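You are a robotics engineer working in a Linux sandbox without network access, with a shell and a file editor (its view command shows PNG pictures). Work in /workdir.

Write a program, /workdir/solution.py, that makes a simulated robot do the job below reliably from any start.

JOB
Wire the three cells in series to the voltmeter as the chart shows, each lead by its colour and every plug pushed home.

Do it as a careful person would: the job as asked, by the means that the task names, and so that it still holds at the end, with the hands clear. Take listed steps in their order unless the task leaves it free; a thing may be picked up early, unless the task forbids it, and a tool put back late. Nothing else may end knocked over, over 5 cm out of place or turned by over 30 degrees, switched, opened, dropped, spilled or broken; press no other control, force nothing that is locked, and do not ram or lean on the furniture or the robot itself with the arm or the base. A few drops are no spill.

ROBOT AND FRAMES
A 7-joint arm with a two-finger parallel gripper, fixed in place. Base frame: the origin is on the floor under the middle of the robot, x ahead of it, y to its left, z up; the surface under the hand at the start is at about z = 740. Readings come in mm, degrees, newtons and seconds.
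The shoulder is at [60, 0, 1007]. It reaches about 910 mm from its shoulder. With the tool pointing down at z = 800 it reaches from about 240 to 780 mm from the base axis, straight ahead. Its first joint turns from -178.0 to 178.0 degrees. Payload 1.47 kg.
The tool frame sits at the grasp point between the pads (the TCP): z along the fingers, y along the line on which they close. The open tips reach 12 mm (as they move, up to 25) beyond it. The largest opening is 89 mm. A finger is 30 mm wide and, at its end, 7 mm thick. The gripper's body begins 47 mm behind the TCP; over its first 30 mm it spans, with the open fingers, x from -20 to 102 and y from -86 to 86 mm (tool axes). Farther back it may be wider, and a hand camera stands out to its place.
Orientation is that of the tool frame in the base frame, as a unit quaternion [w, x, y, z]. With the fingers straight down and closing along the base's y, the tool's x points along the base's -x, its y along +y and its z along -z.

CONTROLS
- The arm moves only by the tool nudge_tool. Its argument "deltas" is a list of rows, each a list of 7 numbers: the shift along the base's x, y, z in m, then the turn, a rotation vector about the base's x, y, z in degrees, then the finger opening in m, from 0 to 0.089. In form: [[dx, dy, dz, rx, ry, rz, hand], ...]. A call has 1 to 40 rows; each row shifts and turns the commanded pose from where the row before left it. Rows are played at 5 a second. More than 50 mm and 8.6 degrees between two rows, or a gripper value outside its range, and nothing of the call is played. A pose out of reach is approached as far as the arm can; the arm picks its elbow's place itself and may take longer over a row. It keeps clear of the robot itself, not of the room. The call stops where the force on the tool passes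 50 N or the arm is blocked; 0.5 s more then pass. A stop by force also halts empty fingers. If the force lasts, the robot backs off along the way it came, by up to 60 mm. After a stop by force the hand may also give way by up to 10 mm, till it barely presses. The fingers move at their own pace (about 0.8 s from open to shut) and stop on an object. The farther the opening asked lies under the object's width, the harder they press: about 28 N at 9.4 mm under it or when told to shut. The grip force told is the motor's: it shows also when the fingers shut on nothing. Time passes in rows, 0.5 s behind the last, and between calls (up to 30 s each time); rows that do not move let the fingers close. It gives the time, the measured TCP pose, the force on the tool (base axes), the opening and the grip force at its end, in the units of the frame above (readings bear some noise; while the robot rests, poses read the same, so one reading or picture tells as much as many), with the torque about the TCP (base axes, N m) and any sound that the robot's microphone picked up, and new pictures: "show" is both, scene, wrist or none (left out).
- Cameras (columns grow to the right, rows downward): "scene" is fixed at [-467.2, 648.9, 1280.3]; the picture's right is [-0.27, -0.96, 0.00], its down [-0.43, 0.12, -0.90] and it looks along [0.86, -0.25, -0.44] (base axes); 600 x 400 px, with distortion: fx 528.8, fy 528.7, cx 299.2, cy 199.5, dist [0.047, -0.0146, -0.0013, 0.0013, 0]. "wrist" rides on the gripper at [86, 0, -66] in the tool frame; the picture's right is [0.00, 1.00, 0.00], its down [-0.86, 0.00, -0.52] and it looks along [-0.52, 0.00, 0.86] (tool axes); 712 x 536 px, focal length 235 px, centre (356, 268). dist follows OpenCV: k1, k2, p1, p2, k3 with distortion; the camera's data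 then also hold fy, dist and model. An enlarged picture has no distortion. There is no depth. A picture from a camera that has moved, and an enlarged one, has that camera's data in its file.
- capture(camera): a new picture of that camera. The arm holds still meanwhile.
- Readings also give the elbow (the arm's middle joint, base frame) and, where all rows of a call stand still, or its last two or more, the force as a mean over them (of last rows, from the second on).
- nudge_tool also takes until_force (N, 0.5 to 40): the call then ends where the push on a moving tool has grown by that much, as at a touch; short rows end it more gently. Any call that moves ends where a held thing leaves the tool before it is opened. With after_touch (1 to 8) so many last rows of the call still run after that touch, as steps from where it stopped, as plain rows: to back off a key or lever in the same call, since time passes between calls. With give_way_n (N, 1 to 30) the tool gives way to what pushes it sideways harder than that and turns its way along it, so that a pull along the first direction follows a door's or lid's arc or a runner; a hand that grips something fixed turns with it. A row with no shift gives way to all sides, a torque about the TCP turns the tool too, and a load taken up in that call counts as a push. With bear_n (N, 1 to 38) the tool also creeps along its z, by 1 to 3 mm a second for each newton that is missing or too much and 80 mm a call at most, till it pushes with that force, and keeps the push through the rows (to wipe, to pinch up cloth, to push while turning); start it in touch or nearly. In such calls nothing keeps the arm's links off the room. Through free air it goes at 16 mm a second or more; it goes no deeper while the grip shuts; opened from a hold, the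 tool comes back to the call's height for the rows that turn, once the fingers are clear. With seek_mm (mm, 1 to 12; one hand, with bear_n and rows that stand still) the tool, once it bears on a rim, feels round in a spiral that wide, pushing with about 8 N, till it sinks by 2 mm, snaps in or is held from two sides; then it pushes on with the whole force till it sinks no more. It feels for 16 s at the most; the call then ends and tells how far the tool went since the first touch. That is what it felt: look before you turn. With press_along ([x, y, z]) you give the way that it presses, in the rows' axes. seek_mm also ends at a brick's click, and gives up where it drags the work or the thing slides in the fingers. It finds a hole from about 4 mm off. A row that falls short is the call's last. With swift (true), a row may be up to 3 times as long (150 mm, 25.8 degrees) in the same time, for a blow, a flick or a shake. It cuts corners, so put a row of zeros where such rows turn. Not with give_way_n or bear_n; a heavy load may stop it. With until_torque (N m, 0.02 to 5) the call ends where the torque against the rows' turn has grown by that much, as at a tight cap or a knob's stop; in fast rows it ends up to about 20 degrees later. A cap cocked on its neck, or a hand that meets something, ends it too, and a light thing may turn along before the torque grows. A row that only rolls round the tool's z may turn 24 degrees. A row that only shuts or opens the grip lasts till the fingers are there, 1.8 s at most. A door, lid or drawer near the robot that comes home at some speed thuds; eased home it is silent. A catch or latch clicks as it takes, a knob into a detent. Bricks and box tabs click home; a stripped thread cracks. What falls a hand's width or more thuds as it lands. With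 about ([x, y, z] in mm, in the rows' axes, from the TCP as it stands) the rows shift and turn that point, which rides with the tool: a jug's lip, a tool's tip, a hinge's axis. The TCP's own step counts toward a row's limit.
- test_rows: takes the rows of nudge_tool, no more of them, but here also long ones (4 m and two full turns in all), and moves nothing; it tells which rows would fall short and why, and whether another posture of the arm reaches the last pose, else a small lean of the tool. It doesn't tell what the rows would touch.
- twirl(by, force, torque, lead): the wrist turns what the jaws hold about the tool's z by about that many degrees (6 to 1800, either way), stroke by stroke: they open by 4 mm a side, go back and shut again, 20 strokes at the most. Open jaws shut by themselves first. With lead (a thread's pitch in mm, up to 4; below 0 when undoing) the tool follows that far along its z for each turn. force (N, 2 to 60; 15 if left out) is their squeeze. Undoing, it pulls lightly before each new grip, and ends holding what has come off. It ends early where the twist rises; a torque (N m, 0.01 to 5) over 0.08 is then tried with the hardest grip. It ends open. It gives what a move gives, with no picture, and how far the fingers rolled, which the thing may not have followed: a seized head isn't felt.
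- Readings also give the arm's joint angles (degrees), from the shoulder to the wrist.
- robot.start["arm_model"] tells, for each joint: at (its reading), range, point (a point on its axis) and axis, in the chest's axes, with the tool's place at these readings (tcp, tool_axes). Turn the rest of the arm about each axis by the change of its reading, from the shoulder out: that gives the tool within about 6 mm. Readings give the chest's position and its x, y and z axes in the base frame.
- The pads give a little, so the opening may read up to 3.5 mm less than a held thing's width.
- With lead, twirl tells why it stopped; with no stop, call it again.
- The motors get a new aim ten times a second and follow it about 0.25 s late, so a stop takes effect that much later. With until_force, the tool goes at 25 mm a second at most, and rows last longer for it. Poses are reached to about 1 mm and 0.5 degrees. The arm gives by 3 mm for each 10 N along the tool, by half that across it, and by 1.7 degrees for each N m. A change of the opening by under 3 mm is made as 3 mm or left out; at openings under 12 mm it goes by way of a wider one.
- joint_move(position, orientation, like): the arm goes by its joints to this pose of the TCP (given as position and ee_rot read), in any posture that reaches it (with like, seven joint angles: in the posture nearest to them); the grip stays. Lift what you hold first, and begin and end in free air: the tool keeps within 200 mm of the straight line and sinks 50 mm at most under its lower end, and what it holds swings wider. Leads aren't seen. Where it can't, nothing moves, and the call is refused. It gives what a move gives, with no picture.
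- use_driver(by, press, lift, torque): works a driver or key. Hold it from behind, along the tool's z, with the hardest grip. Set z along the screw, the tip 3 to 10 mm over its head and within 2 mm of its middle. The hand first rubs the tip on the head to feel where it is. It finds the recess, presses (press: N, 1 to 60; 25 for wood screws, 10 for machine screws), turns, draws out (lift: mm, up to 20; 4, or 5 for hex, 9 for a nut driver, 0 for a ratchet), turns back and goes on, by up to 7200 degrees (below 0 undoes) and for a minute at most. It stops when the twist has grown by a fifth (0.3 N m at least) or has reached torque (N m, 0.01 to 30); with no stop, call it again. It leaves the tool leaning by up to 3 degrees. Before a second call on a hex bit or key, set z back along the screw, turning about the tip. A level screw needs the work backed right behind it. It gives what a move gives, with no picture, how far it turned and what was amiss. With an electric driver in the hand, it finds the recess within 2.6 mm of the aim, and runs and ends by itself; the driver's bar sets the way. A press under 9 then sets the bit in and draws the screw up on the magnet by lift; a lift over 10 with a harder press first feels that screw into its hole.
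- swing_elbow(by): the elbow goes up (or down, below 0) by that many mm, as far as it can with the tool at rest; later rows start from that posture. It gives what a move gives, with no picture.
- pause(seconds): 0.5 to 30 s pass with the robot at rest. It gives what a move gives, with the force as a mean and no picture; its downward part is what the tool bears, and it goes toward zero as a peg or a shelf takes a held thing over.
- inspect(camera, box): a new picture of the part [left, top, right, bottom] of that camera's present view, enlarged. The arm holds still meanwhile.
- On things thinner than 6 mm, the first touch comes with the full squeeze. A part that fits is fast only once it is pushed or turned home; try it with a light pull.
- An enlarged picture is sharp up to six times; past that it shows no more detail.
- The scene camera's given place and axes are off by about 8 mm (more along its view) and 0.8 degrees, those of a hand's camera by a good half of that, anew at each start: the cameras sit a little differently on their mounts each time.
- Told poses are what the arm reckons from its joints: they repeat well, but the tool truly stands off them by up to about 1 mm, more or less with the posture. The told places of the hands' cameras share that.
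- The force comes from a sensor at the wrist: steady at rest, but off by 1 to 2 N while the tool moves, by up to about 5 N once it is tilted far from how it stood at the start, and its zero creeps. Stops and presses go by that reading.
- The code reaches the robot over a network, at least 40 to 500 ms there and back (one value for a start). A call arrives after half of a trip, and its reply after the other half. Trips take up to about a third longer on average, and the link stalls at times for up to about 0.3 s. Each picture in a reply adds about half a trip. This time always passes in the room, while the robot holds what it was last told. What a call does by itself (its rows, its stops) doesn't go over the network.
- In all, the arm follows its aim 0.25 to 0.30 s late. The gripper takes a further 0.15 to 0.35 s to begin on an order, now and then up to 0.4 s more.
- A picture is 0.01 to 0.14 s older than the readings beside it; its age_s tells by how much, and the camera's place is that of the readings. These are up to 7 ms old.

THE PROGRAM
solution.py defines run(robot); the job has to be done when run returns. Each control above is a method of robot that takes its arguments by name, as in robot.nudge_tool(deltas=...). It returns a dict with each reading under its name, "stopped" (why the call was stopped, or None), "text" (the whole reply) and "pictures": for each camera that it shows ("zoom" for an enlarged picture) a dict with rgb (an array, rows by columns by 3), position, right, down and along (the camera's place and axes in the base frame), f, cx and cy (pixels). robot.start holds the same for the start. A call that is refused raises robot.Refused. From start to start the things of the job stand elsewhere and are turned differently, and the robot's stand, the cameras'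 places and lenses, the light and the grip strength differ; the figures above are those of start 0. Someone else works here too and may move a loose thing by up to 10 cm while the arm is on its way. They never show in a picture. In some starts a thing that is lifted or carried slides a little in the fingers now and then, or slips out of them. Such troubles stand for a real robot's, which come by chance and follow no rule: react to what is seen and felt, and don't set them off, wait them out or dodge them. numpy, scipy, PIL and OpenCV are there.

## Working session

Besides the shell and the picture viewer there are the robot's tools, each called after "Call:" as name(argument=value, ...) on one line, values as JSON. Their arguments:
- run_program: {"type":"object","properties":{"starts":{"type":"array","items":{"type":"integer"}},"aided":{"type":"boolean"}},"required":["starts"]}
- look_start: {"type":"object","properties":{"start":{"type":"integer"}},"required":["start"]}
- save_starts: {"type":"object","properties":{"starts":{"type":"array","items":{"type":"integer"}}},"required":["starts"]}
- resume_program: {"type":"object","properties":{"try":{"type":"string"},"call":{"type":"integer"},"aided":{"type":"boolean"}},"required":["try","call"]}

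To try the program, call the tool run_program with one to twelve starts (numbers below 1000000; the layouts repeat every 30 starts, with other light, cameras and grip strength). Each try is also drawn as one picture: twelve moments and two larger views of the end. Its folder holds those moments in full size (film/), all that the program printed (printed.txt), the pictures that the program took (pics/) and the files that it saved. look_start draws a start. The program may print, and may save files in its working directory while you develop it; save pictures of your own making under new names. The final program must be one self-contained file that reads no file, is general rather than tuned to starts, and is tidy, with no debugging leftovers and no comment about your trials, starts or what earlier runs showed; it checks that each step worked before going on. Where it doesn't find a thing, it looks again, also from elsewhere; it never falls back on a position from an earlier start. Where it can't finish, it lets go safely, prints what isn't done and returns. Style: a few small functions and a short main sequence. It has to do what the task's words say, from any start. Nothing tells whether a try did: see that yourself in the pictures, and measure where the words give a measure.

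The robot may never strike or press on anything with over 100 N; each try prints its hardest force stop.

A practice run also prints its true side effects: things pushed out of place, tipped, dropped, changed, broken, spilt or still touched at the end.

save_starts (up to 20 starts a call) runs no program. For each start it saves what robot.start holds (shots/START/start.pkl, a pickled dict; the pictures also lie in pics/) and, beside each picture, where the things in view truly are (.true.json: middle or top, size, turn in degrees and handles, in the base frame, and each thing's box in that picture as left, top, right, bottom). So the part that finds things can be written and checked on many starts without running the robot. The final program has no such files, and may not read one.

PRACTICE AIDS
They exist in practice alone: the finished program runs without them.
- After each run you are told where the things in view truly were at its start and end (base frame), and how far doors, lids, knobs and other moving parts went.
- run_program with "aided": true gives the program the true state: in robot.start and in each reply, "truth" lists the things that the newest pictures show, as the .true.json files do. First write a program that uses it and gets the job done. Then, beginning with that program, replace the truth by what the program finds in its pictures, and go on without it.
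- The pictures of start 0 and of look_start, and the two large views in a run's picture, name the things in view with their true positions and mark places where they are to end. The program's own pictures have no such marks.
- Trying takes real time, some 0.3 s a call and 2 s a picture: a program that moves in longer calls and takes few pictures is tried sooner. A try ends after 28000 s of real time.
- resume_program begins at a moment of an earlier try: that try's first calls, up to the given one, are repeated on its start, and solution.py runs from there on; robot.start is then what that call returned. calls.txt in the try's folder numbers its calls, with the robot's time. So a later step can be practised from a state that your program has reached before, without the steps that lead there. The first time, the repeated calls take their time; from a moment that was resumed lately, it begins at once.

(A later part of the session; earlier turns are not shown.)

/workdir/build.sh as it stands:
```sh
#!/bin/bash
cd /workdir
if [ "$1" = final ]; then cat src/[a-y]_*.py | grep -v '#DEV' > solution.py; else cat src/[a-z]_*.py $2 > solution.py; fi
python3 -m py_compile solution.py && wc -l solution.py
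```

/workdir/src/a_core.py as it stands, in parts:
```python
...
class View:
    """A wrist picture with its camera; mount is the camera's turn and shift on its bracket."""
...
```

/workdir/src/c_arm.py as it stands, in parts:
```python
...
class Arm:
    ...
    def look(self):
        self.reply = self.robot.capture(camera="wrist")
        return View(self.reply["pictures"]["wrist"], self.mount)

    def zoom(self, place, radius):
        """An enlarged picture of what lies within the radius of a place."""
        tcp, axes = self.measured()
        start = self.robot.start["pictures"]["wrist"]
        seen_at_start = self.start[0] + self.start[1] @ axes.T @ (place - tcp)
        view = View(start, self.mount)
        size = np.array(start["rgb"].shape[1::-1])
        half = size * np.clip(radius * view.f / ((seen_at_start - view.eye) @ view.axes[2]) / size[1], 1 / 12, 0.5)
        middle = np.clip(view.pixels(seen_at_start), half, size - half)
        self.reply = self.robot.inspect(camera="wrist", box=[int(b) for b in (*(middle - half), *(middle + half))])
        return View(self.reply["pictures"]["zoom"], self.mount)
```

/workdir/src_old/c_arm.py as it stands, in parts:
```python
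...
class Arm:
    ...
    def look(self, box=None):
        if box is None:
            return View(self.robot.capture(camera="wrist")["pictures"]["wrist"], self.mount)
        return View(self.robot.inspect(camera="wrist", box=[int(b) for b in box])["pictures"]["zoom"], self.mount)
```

Call:
run_program(starts=[0,1], aided=true)

```text
start 0: the program crashed; ended at 57 s after 27 calls; force stops 0; side effects: black test lead b is still touched; picture: runs/011_start0/film.png
truly, at the start (base frame, mm): yellow test lead middle [314.0, 209.0, 743.0]; yellow banana plug middle [346.0, 304.0, 747.0], turned -55.0 degrees; yellow banana plug middle [414.0, 205.0, 747.0], turned -55.0 degrees; blue test lead middle [273.0, 392.0, 743.0]; blue banana plug middle [245.0, 488.0, 747.0], turned -20.0 degrees; blue banana plug middle [357.0, 446.0, 747.0], turned -20.0 degrees; red test lead middle [381.0, 344.0, 743.0]; red banana plug middle [414.0, 438.0, 747.0], turned -56.0 degrees; red banana plug middle [482.0, 339.0, 747.0], turned -56.0 degrees; black test lead middle [300.0, 319.0, 742.0]; black banana plug middle [188.0, 657.0, 747.0], turned -50.0 degrees; black banana plug middle [616.0, 154.0, 747.0], turned -50.0 degrees
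truly, at the end (base frame, mm): yellow test lead middle [314.0, 209.0, 743.0]; yellow banana plug middle [346.0, 304.0, 747.0], turned -55.0 degrees; yellow banana plug middle [414.0, 205.0, 747.0], turned -55.0 degrees; blue test lead middle [273.0, 392.0, 743.0]; blue banana plug middle [245.0, 488.0, 747.0], turned -20.0 degrees; blue banana plug middle [357.0, 446.0, 747.0], turned -20.0 degrees; red test lead middle [381.0, 344.0, 743.0]; red banana plug middle [414.0, 438.0, 747.0], turned -56.0 degrees; red banana plug middle [482.0, 339.0, 747.0], turned -56.0 degrees; black test lead middle [283.0, 322.0, 756.0]; black banana plug middle [188.0, 657.0, 747.0], turned -50.0 degrees; black banana plug middle [498.0, 214.0, 803.0], turned -45.0 degrees
Traceback (most recent call last):
  File "solution.py", line 748, in run
    if task.socket and seat(arm, board, task.socket, task.grip.plug.colour):
                       ~~~~^^^^^^^^^^^^^^^^^^^^^^^^^^^^^^^^^^^^^^^^^^^^^^^^
  File "solution.py", line 709, in seat
    tip = see_held(arm, colour)
  File "solution.py", line 684, in see_held
    dev_held(arm, view, colour)  #DEV
    ~~~~~~~~^^^^^^^^^^^^^^^^^^^
  File "solution.py", line 844, in dev_held
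    off, t = _in_hand(arm, colour)
             ~~~~~~~~^^^^^^^^^^^^^
  File "solution.py", line 836, in _in_hand
    tcp, axes = arm.measured()
                ~~~~~~~~~~~~^^
  File "solution.py", line 146, in measured
    w, x, y, z = self.reply["ee_rot"]
                 ~~~~~~~~~~^^^^^^^^^^
KeyError: 'ee_rot'

start 1: the program crashed; ended at 60 s after 27 calls; force stops 0; side effects: black test lead b is still touched; picture: runs/011_start1/film.png
truly, at the start (base frame, mm): yellow test lead middle [453.0, 289.0, 744.0]; yellow banana plug middle [472.0, 388.0, 747.0], turned -46.0 degrees; yellow banana plug middle [552.0, 301.0, 747.0], turned -47.0 degrees; blue test lead middle [228.0, 487.0, 743.0]; blue banana plug middle [273.0, 575.0, 747.0], turned -65.0 degrees; blue banana plug middle [328.0, 470.0, 747.0], turned -64.0 degrees; red test lead middle [485.0, 274.0, 743.0]; red banana plug middle [503.0, 373.0, 747.0], turned -47.0 degrees; red banana plug middle [585.0, 286.0, 747.0], turned -46.0 degrees; black test lead middle [398.0, 297.0, 742.0]; black banana plug middle [253.0, 615.0, 747.0], turned -44.0 degrees; black banana plug middle [730.0, 161.0, 747.0], turned -46.0 degrees
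truly, at the end (base frame, mm): yellow test lead middle [453.0, 289.0, 744.0]; yellow banana plug middle [472.0, 388.0, 747.0], turned -46.0 degrees; yellow banana plug middle [552.0, 301.0, 747.0], turned -47.0 degrees; blue test lead middle [228.0, 487.0, 743.0]; blue banana plug middle [273.0, 575.0, 747.0], turned -65.0 degrees; blue banana plug middle [328.0, 470.0, 747.0], turned -64.0 degrees; red test lead middle [485.0, 274.0, 743.0]; red banana plug middle [503.0, 373.0, 747.0], turned -47.0 degrees; red banana plug middle [585.0, 286.0, 747.0], turned -46.0 degrees; black test lead middle [373.0, 293.0, 756.0]; black banana plug middle [253.0, 615.0, 747.0], turned -44.0 degrees; black banana plug middle [605.0, 178.0, 803.0], turned -45.0 degrees; wiring chart middle [719.0, 570.0, 873.0], turned -42.0 degrees
Traceback (most recent call last):
  File "solution.py", line 748, in run
    if task.socket and seat(arm, board, task.socket, task.grip.plug.colour):
                       ~~~~^^^^^^^^^^^^^^^^^^^^^^^^^^^^^^^^^^^^^^^^^^^^^^^^
  File "solution.py", line 709, in seat
    tip = see_held(arm, colour)
  File "solution.py", line 684, in see_held
    dev_held(arm, view, colour)  #DEV
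    ~~~~~~~~^^^^^^^^^^^^^^^^^^^
  File "solution.py", line 844, in dev_held
    off, t = _in_hand(arm, colour)
             ~~~~~~~~^^^^^^^^^^^^^
  File "solution.py", line 836, in _in_hand
    tcp, axes = arm.measured()
                ~~~~~~~~~~~~^^
  File "solution.py", line 146, in measured
    w, x, y, z = self.reply["ee_rot"]
                 ~~~~~~~~~~^^^^^^^^^^
KeyError: 'ee_rot'
```

```bash
cd /workdir; wc -l src/*; cat runs/011_start0/log.txt runs/011_start1/log.txt | cut -c1-220; python3 - <<'E'
s=open('src/c_arm.py').read()
s=s.replace('''        self.reply = self.robot.capture(camera="wrist")
        return View(self.reply["pictures"]["wrist"], self.mount)''','''        return View(self.robot.capture(camera="wrist")["pictures"]["wrist"], self.mount)''')
s=s.replace('''        self.reply = self.robot.inspect(camera="wrist", box=[int(b) for b in (*(middle - half), *(middle + half))])
        return View(self.reply["pictures"]["zoom"], self.mount)''','''        box = [int(edge) for edge in (*(middle - half), *(middle + half))]
        return View(self.robot.inspect(camera="wrist", box=box)["pictures"]["zoom"], self.mount)''')
open('src/c_arm.py','w').write(s)
E
./build.sh dev
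```

```text
   92 src/a_core.py
   36 src/b_board.py
  116 src/c_arm.py
  100 src/d_cal.py
   74 src/e_plug.py
   71 src/f_survey.py
  127 src/g_plan.py
  140 src/h_work.py
   95 src/z_dev.py
  851 total
  1     2s   swing like [  57   -2    0  112    0   70 -148] got [  64   -2   -6  112    0   70 -148] 
  5     6s gap 11 27.30 2.25 0.04
 13    15s cal [242.1 648.8  45.1   0.7   0.6  -0.1  -1.    0.5   5.9] [6, 5, 3, 4, 3] 0.17
 13    15s cal [242.1 648.8  45.1   0.8   0.6  -0.1  -1.    0.5   5.9] [6, 5, 3, 4, 3] 0.17
 15    24s   swing like [ 34   9  -8  99   1  72 161] got [ 30   9  -3  99   0  72 162] 
 17    32s   swing like [  78   23    0   79    0   78 -147] got [  75   23    4   79   -2   77 -146] 
 18    32s SURVEY bla(614,-85,-5) 0.77 bla(-44,-32,-4) 0.70 blu(115,-111,25) 0.75 blu(224,-62,26) 0.75 red(388,-49,-11) 0.75 red(270,-27,-10) 0.74 yel(436,-191,-10) 0.77 yel(317,-170,-10) 0.76
 18    32s TASK black [614. -85.]  side 1 -> COM cost 1.57 grip 0.01
 19    40s   swing like [ 10   1   0 116  10  50 145] got [ 23   2 -13 115  10  50 144] 
 21    42s hover 0.73 [-0.5 -0.4  0. ] 0.83 <0.5,-0.3,0,1> clutter 0.00
 24    48s grip 14.00 [0.2, -0.7, 0.2] [ 0.1 -0.  -0.2]
  1     2s   swing like [  42    7    2  102    0   72 -160] got [  43    7    1  101    0   72 -161] 
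  5     6s gap 15 26.40 1.80 0.21
 13    17s cal [348.8 612.9  44.9   0.4   0.5  -0.2  -0.6  -5.1  -2.3] [6, 5, 2, 4, 3] 0.12
 13    17s cal [348.8 612.8  44.9   0.4   0.5  -0.2  -0.6  -5.1  -2.3] [6, 5, 2, 4, 3] 0.12
 15    26s   swing like [ 20  27   0  74   0  79 155] got [ 22  27  -3  74   1  79 154] 
 17    34s   swing like [  67   23    0   80    0   77 -158] got [  62   23    6   80   -2   77 -157] 
 18    34s SURVEY bla(590,-51,-2) 0.73 bla(-68,-67,0) 0.65 blu(87,-116,-20) 0.75 blu(-27,-80,-19) 0.73 red(398,-64,-2) 0.74 red(278,-61,-0) 0.73 yel(363,-76,-1) 0.72 yel(244,-72,4) 0.66
 18    34s TASK black [590. -51.]  side 1 -> COM cost 1.55 grip 0.01
 19    43s   swing like [  3  18   4  94   9  56 139] got [  6  18   0  94  11  57 138] 
 21    45s hover 0.71 [0.2 0.4 0. ] 0.92 <-1.5,-0.1,0,-0> clutter 0.00
 24    51s grip 14.00 [0.0, -0.1, 0.5] [ 0.3 -0.  -0.2]
850 solution.py
```

Call:
run_program(starts=[0,1], aided=true)

```text
start 0: the program ran to its end; ended at 619 s after 272 calls; force stops 0; side effects: none; picture: runs/012_start0/film.png
truly, at the start (base frame, mm): yellow test lead middle [314.0, 209.0, 743.0]; yellow banana plug middle [346.0, 304.0, 747.0], turned -55.0 degrees; yellow banana plug middle [414.0, 205.0, 747.0], turned -55.0 degrees; blue test lead middle [273.0, 392.0, 743.0]; blue banana plug middle [245.0, 488.0, 747.0], turned -20.0 degrees; blue banana plug middle [357.0, 446.0, 747.0], turned -20.0 degrees; red test lead middle [381.0, 344.0, 743.0]; red banana plug middle [414.0, 438.0, 747.0], turned -56.0 degrees; red banana plug middle [482.0, 339.0, 747.0], turned -56.0 degrees; black test lead middle [300.0, 319.0, 742.0]; black banana plug middle [188.0, 657.0, 747.0], turned -50.0 degrees; black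 banana plug middle [616.0, 154.0, 747.0], turned -50.0 degrees
truly, at the end (base frame, mm): yellow test lead middle [244.0, 521.0, 768.0]; yellow banana plug middle [274.0, 604.0, 786.0], turned -45.0 degrees; yellow banana plug middle [335.0, 543.0, 786.0], turned -45.0 degrees; blue test lead middle [346.0, 416.0, 773.0]; blue banana plug middle [373.0, 504.0, 786.0], turned -45.0 degrees; blue banana plug middle [434.0, 443.0, 786.0], turned -45.0 degrees; red test lead middle [450.0, 310.0, 773.0]; red banana plug middle [469.0, 402.0, 786.0], turned -45.0 degrees; red banana plug middle [543.0, 334.0, 786.0], turned -45.0 degrees; black test lead middle [303.0, 338.0, 751.0]; black banana plug middle [236.0, 642.0, 786.0], turned -45.0 degrees; black banana plug middle [582.0, 296.0, 786.0], turned -45.0 degrees; wiring chart middle [489.0, 728.0, 873.0], turned -51.0 degrees
seated ['COM', 'Cu1', 'Cu2', 'Cu3', 'V+', 'Zn1', 'Zn2', 'Zn3']

start 1: the program ran to its end; ended at 1017 s after 427 calls; force stops 0; side effects: none; picture: runs/012_start1/film.png
truly, at the start (base frame, mm): yellow test lead middle [453.0, 289.0, 744.0]; yellow banana plug middle [472.0, 388.0, 747.0], turned -46.0 degrees; yellow banana plug middle [552.0, 301.0, 747.0], turned -47.0 degrees; blue test lead middle [228.0, 487.0, 743.0]; blue banana plug middle [273.0, 575.0, 747.0], turned -65.0 degrees; blue banana plug middle [328.0, 470.0, 747.0], turned -64.0 degrees; red test lead middle [485.0, 274.0, 743.0]; red banana plug middle [503.0, 373.0, 747.0], turned -47.0 degrees; red banana plug middle [585.0, 286.0, 747.0], turned -46.0 degrees; black test lead middle [398.0, 297.0, 742.0]; black banana plug middle [253.0, 615.0, 747.0], turned -44.0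 degrees; black banana plug middle [730.0, 161.0, 747.0], turned -46.0 degrees
truly, at the end (base frame, mm): yellow test lead middle [303.0, 425.0, 743.0]; yellow banana plug middle [344.0, 496.0, 747.0], turned -78.0 degrees; yellow banana plug middle [387.0, 454.0, 747.0], turned -40.0 degrees; blue test lead middle [510.0, 401.0, 823.0]; blue banana plug middle [479.0, 469.0, 786.0], turned -45.0 degrees; blue banana plug middle [539.0, 408.0, 786.0], turned 135.0 degrees; red test lead middle [544.0, 243.0, 760.0]; red banana plug middle [522.0, 316.0, 750.0], turned -49.0 degrees; red banana plug middle [648.0, 297.0, 786.0], turned -45.0 degrees; black test lead middle [394.0, 306.0, 751.0]; black banana plug middle [342.0, 606.0, 786.0], turned -45.0 degrees; black banana plug middle [688.0, 261.0, 786.0], turned -45.0 degrees; wiring chart middle [719.0, 570.0, 873.0], turned -42.0 degrees
seated ['COM', 'Cu2', 'V+', 'Zn1', 'Zn3']
```

```bash
cd /workdir; grep -v "swing like" runs/012_start0/log.txt | cut -c1-200
```

```text
  5     6s gap 12 27.20 2.20 0.05
 13    15s cal [241.9 648.9  45.1   0.8   0.6  -0.1  -0.9  -0.    5.4] [6, 4, 3, 4, 3] 0.16
 13    15s cal [241.9 649.   45.1   0.8   0.6  -0.1  -0.9  -0.1   5.5] [6, 4, 3, 4, 3] 0.16
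 18    32s SURVEY bla(615,-85,-7) 0.77 bla(-44,-33,-4) 0.70 blu(116,-112,24) 0.75 blu(225,-62,26) 0.75 red(388,-49,-11) 0.75 red(271,-27,-10) 0.75 yel(436,-192,-10) 0.77 yel(318,-170,-10) 0.76
 18    32s TASK black [615. -85.]  side 1 -> COM cost 1.55 grip 0.00
 21    42s hover 0.74 [-1.1  0.4  0. ] 0.95 <-0.1,0.2,0,-1> clutter 0.00
 24    48s grip 14.00 [-0.1, -0.5, 2.0] [-0.6  0.2 -0.3]
 27    57s held black [0.3 0.1 0.2] (-45.0, 70) o 14.00 J [ 39  16 -13 120   2  49 159]
 29    61s hole COM 1.04 0.19 0.77
 30    62s aim [-0.7  6.4 -0.2]
 31    65s poke [-0.  -9.9  0.5] [ 0.1 -4.2  0. ]
 32    68s   HEARD ['heard: snap']
 32    68s   move  stopped in row 10: the force on the tool changed by as much as was asked; the commanded po left [11.  10.8  1.9] F [-0.8, -0.9, -1.2] J [ 35  26  -7 115  16  27 151] o 14.00 
 32    68s push [ -0.1 -16.8   1.1] [ 0.1 -1.2 -1.2] ['heard: snap', "stopped in row 10: the force on the tool changed by as much as was asked; the commanded pose now lies on the row's line, as far al
 40    83s SURVEY bla(-44,-32,-3) 0.70 blu(116,-112,25) 0.76 blu(225,-62,25) 0.75 red(388,-49,-10) 0.75 red(270,-27,-9) 0.73 yel(436,-192,-10) 0.77 yel(318,-170,-10) 0.75
 40    83s TASK black [-44. -32.]  side -1 -> Zn1 cost 0.12 grip 0.05
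 43    88s hover 0.78 [-0.1 -0.2  0. ] -0.79 <-0.2,0.3,0,1> clutter 0.00
 46    94s grip 14.00 [0.3, -0.4, -0.3] [ 0.1  0.2 -0.8]
 49   101s held black [ 0.4 -0.4  0.8] (-45.0, 70) o 14.00 J [  74   29    8  100   -1   55 -144]
 51   105s hole Zn1 0.13 0.33 0.74
 52   107s aim [0.1 6.1 1. ]
 53   110s   move  stopped in row 10: the force on the tool changed by as much as was asked; the commanded po left [3.2 2.8 2.4] F [1.7, 1.2, -1.3] J [  78   36   -1   98  -13   34 -137] o 14.00 
 53   110s poke [-0.1 -7.7  1. ] [ 0.4  2.1 -1.3]
 54   113s   HEARD ['heard: snap']
 54   113s   move  stopped in row 12: the force on the tool changed by as much as was asked; the commanded po left [ 8.2  8.3 -0.2] F [-0.1, -1.7, -0.4] J [  77   38    0   95  -14   36 -138] o 14.00 
 54   113s push [ -0.4 -18.2   1.1] [ 1.1 -1.3 -0.4] ['heard: snap', "stopped in row 12: the force on the tool changed by as much as was asked; the commanded pose now lies on the row's line, as far al
 62   128s SURVEY blu(116,-112,24) 0.75 blu(225,-62,27) 0.75 red(389,-49,-10) 0.75 red(271,-27,-10) 0.74 yel(436,-192,-11) 0.77 yel(318,-171,-10) 0.76
 62   128s TASK red [389. -49.]  side 1 -> V+ cost 2.34 grip 0.34
 65   134s hover 0.91 [-1.1 -0.4  0. ] -0.52 <-0.7,-0.0,0,1> clutter 0.62
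 68   139s grip 14.00 [0.4, -0.5, -0.3] [ 0.5 -0.2 -1. ]
 71   146s held red [-0.1 -0.4 -1.4] (-45.0, 70) o 14.00 J [-90 -26 119 122  27  53 148]
 73   150s hole V+ 1.00 -0.52 0.79
 74   152s aim [-0.2  6.7 -0.2]
 75   154s   move  stopped in row 7: the force on the tool changed by as much as was asked; the commanded pos left [ 8.3  8.8 -0.4] F [0.3, -0.6, -0.3] J [-100  -31  133  120   49   32  133] o 14.00 
 75   154s poke [ 0.2 -0.4 -0.5] [ 0.6 -0.2 -0.3]
 76   158s   HEARD ['heard: snap']
 76   158s seek [ -0.  -17.1  -1.4] [ 0.8 -0.7 -1.4] stopped in row 5: it sank and bears again, or is held from two sides; the commanded pose is now the measured one ['mean force: [-6.48, -6.64, 2.13]
 84   175s SURVEY blu(224,-62,26) 0.75 blu(116,-112,25) 0.75 red(295,-61,19) 0.77 yel(436,-192,-10) 0.77 yel(318,-170,-10) 0.75
 84   175s TASK red [295. -61.]  side 1 -> Cu3 cost 1.94 grip 0.38
 87   184s hover 0.92 [ 0.7 -0.5  0. ] -0.87 <0.7,-0.4,0,0> clutter 0.56
 90   190s grip 14.00 [0.1, -0.9, 0.2] [ 0.6  0.2 -0.5]
 93   197s held red [-0.6 -0.4 -1.2] (-44.0, 70) o 14.00 J [ 64  12 -20 126   6  48 175]
 95   201s hole Cu3 0.64 0.65 0.86
 96   202s aim [0.5 6.5 1.2]
 97   205s   move  stopped in row 8: the force on the tool changed by as much as was asked; the commanded pos left [7.1 7.4 1.1] F [-0.3, -1.0, 0.2] J [ 61  20 -16 125  14  21 169] o 14.00 
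 97   205s poke [ 0.1 -1.6 -0.1] [ 0.5 -0.9  0.2]
 98   208s seek [ -0.6 -14.9  -0.9] [ 0.6 -0.8 -2. ] stopped in row 5: it sank and bears again, or is held from two sides; the commanded pose is now the measured one ['mean force: [-5.6, -6.39, 2.4]',
106   224s SURVEY blu(224,-62,26) 0.76 blu(116,-112,25) 0.75 yel(435,-192,-10) 0.77 yel(317,-170,-11) 0.76
106   224s TASK yellow [ 317. -170.]  side -1 -> Cu1 cost 2.44 grip 0.12
109   229s hover 0.90 [-0.2  0.5  0. ] 0.32 <0.1,0.4,0,-0> clutter 0.49
112   235s grip 14.00 [0.1, -0.6, -0.1] [-0.1  0.4 -0.9]
115   249s held yellow [-0.2 -0.4 -2.4] (-45.0, 70) o 14.00 J [  66   24   11  108   -2   52 -148]
117   253s hole Cu1 0.21 0.41 0.86
118   255s aim [-0.5  6.   0.5]
119   258s   move  stopped in row 10: the force on the tool changed by as much as was asked; the commanded po left [ 2.4  2.9 -0.5] F [1.9, 1.5, -0.6] J [  71   31    2  106  -17   31 -139] o 14.00 
119   258s poke [-0.2 -7.8 -1.1] [ 0.3  2.4 -0.6]
120   261s   HEARD ['heard: snap']
120   261s   move  stopped in row 12: the force on the tool changed by as much as was asked; the commanded po left [ 8.5  8.1 -0.4] F [-0.3, -4.2, 1.5] J [  70   33    3  103  -16   32 -140] o 14.00 
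120   261s push [ -0.2 -18.   -1.1] [ 2.8 -3.2  1.5] ['heard: snap', "stopped in row 12: the force on the tool changed by as much as was asked; the commanded pose now lies on the row's line, as far al
128   276s SURVEY blu(116,-112,25) 0.75 blu(225,-62,26) 0.75 yel(237,-197,-98) 0.73
128   276s TASK blue [225. -62.]  side 1 -> Zn3 cost 2.91 grip 0.62
131   282s hover 0.91 [ 0.8 -0.8  0. ] -0.92 <1.0,-0.6,0,0> clutter 0.60
134   288s grip 14.00 [0.3, -0.3, 0.6] [-0.5  0.2 -0.6]
137   295s held blue [-0.6  0.5 -2. ] (-45.0, 71) o 14.00 J [ 93  16 -43 125  15  49 176]
139   299s hole Zn3 0.46 0.31 0.73
140   300s aim [0.8 6.7 0.2]
141   302s   move  stopped in row 8: the force on the tool changed by as much as was asked; the commanded pos left [ 8.6  6.4 -0.2] F [0.4, -0.6, -0.1] J [ 85  24 -34 124  28  23 166] o 14.00 
141   302s poke [-0.1 -2.1 -0.5] [ 0.7 -0.1 -0.1]
142   307s   HEARD ['heard: snap']
142   307s seek [ -0.2 -18.4  -0.9] [ 0.8 -1.6 -1. ] stopped in row 5: it sank and bears again, or is held from two sides; the commanded pose is now the measured one ['mean force: [-6.1, -7.31, 2.66]'
150   323s SURVEY blu(116,-109,46) 0.76 yel(222,-213,-109) 0.75
150   323s TASK blue [ 116. -109.]  side 1 -> Cu2 cost 1.62 grip 0.00
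153   332s hover 0.92 [ 0.6 -0.3  0. ] 0.09 <1.3,-0.1,0,0> clutter 0.77
156   338s grip 14.00 [0.2, -0.3, 0.9] [0.7 0.1 0.8]
159   345s held blue [ 0.  -0.4 -3. ] (-44.0, 70) o 14.00 J [115  26 -57 120  29  54 176]
161   349s hole Cu2 0.12 0.26 0.88
162   350s aim [-0.5  6.3  0.5]
163   352s   move  stopped in row 7: the force on the tool changed by as much as was asked; the commanded pos left [7.9 8.2 0.5] F [0.2, -0.8, 0.6] J [109  35 -51 118  44  31 165] o 14.00 
163   352s poke [-0.  -0.8  1. ] [ 0.7 -0.4  0.6]
164   358s seek [ -0.4 -13.4  -2.1] [ 0.6 -1.6 -1. ] stopped in row 5: it sank and bears again, or is held from two sides; the commanded pose is now the measured one ['mean force: [-4.77, -6.3, 1.32]'
167   364s held blue [-0.7 -0.5 -3.6] (-45.0, 68) o 14.00 J [119  30 -62 120  33  56 172]
169   368s hole Cu2 0.66 -0.02 0.87
170   369s aim [0.1 6.1 0.3]
171   371s   move  stopped in row 7: the force on the tool changed by as much as was asked; the commanded pos left [8.5 7.3 0.9] F [0.3, -1.3, 0.3] J [111  36 -53 118  46  32 164] o 14.00 
171   371s poke [-0.  -0.6  1. ] [ 1.1 -0.7  0.3]
172   380s seek [-0.2 -9.8 -4.6] [ 0.6 -1.4 -1.1] stopped in row 5: it sank and bears again, or is held from two sides; the commanded pose is now the measured one ['mean force: [-5.38, -6.09, 0.44]', 
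175   385s held blue [-0.5 -0.7 -4.1] (-45.0, 66) o 14.00 J [118  28 -61 120  32  56 173]
177   389s hole Cu2 0.31 0.26 0.87
178   391s aim [-0.4  6.   0.1]
179   393s   move  stopped in row 8: the force on the tool changed by as much as was asked; the commanded pos left [7.1 6.5 0.9] F [0.1, -1.5, 0.0] J [110  35 -51 118  45  32 165] o 14.00 
179   393s poke [ 0.5 -1.1  1.4] [ 1.1 -1.   0. ]
180   401s seek [-0.5 -8.9 -4.7] [ 0.8 -0.2 -1.2] stopped in row 5: it sank and bears again, or is held from two sides; the commanded pose is now the measured one ['mean force: [-5.43, -6.14, 0.9]', '
183   409s   move  stopped in row 8: the force on the tool changed by as much as was asked; the commanded pos left [-0.2 -0.4 -4.5] F [0.5, -0.9, 1.5] J [106  20 -40 139  51  17 132] o 14.00 
184   410s   move  stopped in row 1: the force on the tool changed by as much as was asked; the commanded pos left [ 0.  -0.2 -4. ] F [0.3, -0.9, 1.6] J [106  20 -40 139  51  17 132] o 14.00 
191   430s SURVEY blu(200,-126,26) 0.77 yel(222,-213,-109) 0.75
191   430s TASK yellow [ 222. -213.]  side -1 -> Zn2 cost 1.04 grip 0.95
194   438s hover 0.90 [-2.3 -0.3  0. ] 1.88 <-2.5,-0.5,0,-1> clutter 1.54
197   444s grip 14.00 [0.2, -0.7, -0.3] [ 0.3 -0.4 -0.6]
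200   452s held yellow [ 1.1 -0.4 -2.4] (-45.0, 70) o 14.00 J [  55   18   12  118   -2   50 -156]
202   456s hole Zn2 0.34 0.49 0.74
203   457s aim [-0.4  6.1  1.1]
204   459s   move  stopped in row 7: the force on the tool changed by as much as was asked; the commanded pos left [ 8.4 10.2  1.1] F [0.3, -1.5, 0.8] J [  59   25    6  117  -18   26 -145] o 14.00 
204   459s poke [-0.   0.5 -0.1] [ 1.3 -0.8  0.8]
205   463s seek [ -0.4 -13.5  -1.7] [ 0.6 -1.3 -0.6] stopped in row 5: it sank and bears again, or is held from two sides; the commanded pose is now the measured one ['mean force: [-4.79, -7.0, 3.65]'
208   468s held yellow [ 0.6 -0.2 -3. ] (-45.0, 68) o 14.00 J [  52   18   16  117   -4   50 -155]
210   472s hole Zn2 0.37 0.43 0.73
211   474s aim [ 0.5  5.7 -0.2]
212   476s   move  stopped in row 6: the force on the tool changed by as much as was asked; the commanded pos left [ 8.7  7.6 -0.8] F [0.3, -1.1, 0.8] J [  56   25    9  117  -20   26 -144] o 14.00 
212   476s poke [ 0.3  0.1 -1.3] [ 1.  -0.6  0.8]
213   479s seek [ -0.3 -11.2  -2.6] [ 0.6 -1.3 -0.3] stopped in row 5: it sank and bears again, or is held from two sides; the commanded pose is now the measured one ['mean force: [-4.48, -7.38, 3.58]
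216   485s held yellow [ 0.9 -0.7 -3.3] (-45.0, 67) o 14.00 J [  49   18   19  117   -5   50 -154]
218   488s hole Zn2 0.39 0.53 0.73
219   490s aim [-0.2  6.5  0. ]
220   492s   move  stopped in row 7: the force on the tool changed by as much as was asked; the commanded pos left [8.2 8.4 1.5] F [-0.2, -0.8, 0.0] J [  53   26   12  116  -21   27 -144] o 14.00 
220   492s poke [-0.5  0.6  2.2] [ 0.4 -0.7  0. ]
221   501s seek [-0.6 -7.7 -3.4] [ 0.6 -1.3 -1. ] stopped in row 5: it sank and bears again, or is held from two sides; the commanded pose is now the measured one ['mean force: [-5.38, -6.2, 0.88]', '
224   510s   move  stopped in row 8: the force on the tool changed by as much as was asked; the commanded pos left [-0.2 -0.5 -3.5] F [0.8, -0.2, 1.5] J [  50   13   16  145  -29    9 -148] o 14.00 
225   511s   move  stopped in row 1: the force on the tool changed by as much as was asked; the commanded pos left [ 0.1  0.3 -3. ] F [0.3, -0.7, 1.1] J [  50   13   16  145  -29    9 -148] o 14.00 
232   526s SURVEY blu(200,-125,26) 0.77 yel(146,-160,-17) 0.70
232   526s TASK yellow [ 146. -160.]  side -1 -> Zn2 cost 0.29 grip 0.03
235   535s hover 0.90 [-1.2  0.6  0. ] 0.29 <-0.2,0.9,0,-0> clutter 0.30
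238   541s grip 14.00 [0.3, -0.8, 0.3] [-0.7 -0.1  0.5]
241   547s held yellow [ 1.1  0.  -3.2] (-45.0, 70) o 14.00 J [  59   17    9  118   -1   49 -157]
243   551s hole Zn2 0.55 0.27 0.74
244   552s aim [-0.2  6.4 -0. ]
245   554s   move  stopped in row 6: the force on the tool changed by as much as was asked; the commanded pos left [ 9.7  9.6 -1. ] F [0.2, -1.1, 0.7] J [  62   24    3  117  -15   26 -147] o 14.00 
245   554s poke [ 0.3  0.7 -0.7] [ 0.9 -0.6  0.7]
246   558s   HEARD ['heard: snap']
246   558s seek [ -0.3 -16.9  -2.3] [-0.4 -1.1 -0.1] stopped in row 5: it sank and bears again, or is held from two sides; the commanded pose is now the measured one ['mean force: [-5.3, -6.91, 2.71]'
254   575s SURVEY blu(200,-126,25) 0.77
254   575s TASK blue [ 200. -126.]  side -1 -> Cu2 cost 1.39 grip 0.49
257   585s hover 0.91 [1.  0.1 0. ] 0.93 <0.7,0.5,0,1> clutter 1.39
260   591s grip 14.00 [0.4, -0.5, 0.6] [ 0.4  0.8 -0.9]
263   596s held blue [-0.6 -1.1 -1.9] (-45.0, 70) o 14.00 J [ 175  -42 -106  119  -44   62 -133]
265   600s hole Cu2 0.60 -0.52 0.86
266   601s aim [-0.1  6.5 -0.3]
267   603s   move  stopped in row 7: the force on the tool changed by as much as was asked; the commanded pos left [8.5 7.  0.7] F [0.9, -0.6, -0.4] J [ 175  -61 -103  114  -81   60 -117] o 14.00 
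267   603s poke [ 0.7 -1.1 -0.2] [ 1.1  0.2 -0.4]
268   613s   HEARD ['heard: snap']
268   613s seek [ -0.4 -18.3  -1.7] [-2.1 -8.6 -0.3] None ['mean force: [-6.33, -5.16, 0.58]', 'out of reach, approached as far as the arm can: row 5 (row 5: joint 1 at its end (1 is at the shoulder);
271   618s   move SHORT  left [-4.  -1.9 -0.5] F [0.4, -0.6, 0.0] J [ 175  -75  -88  108  -87   80 -120] o 26.00 []
```

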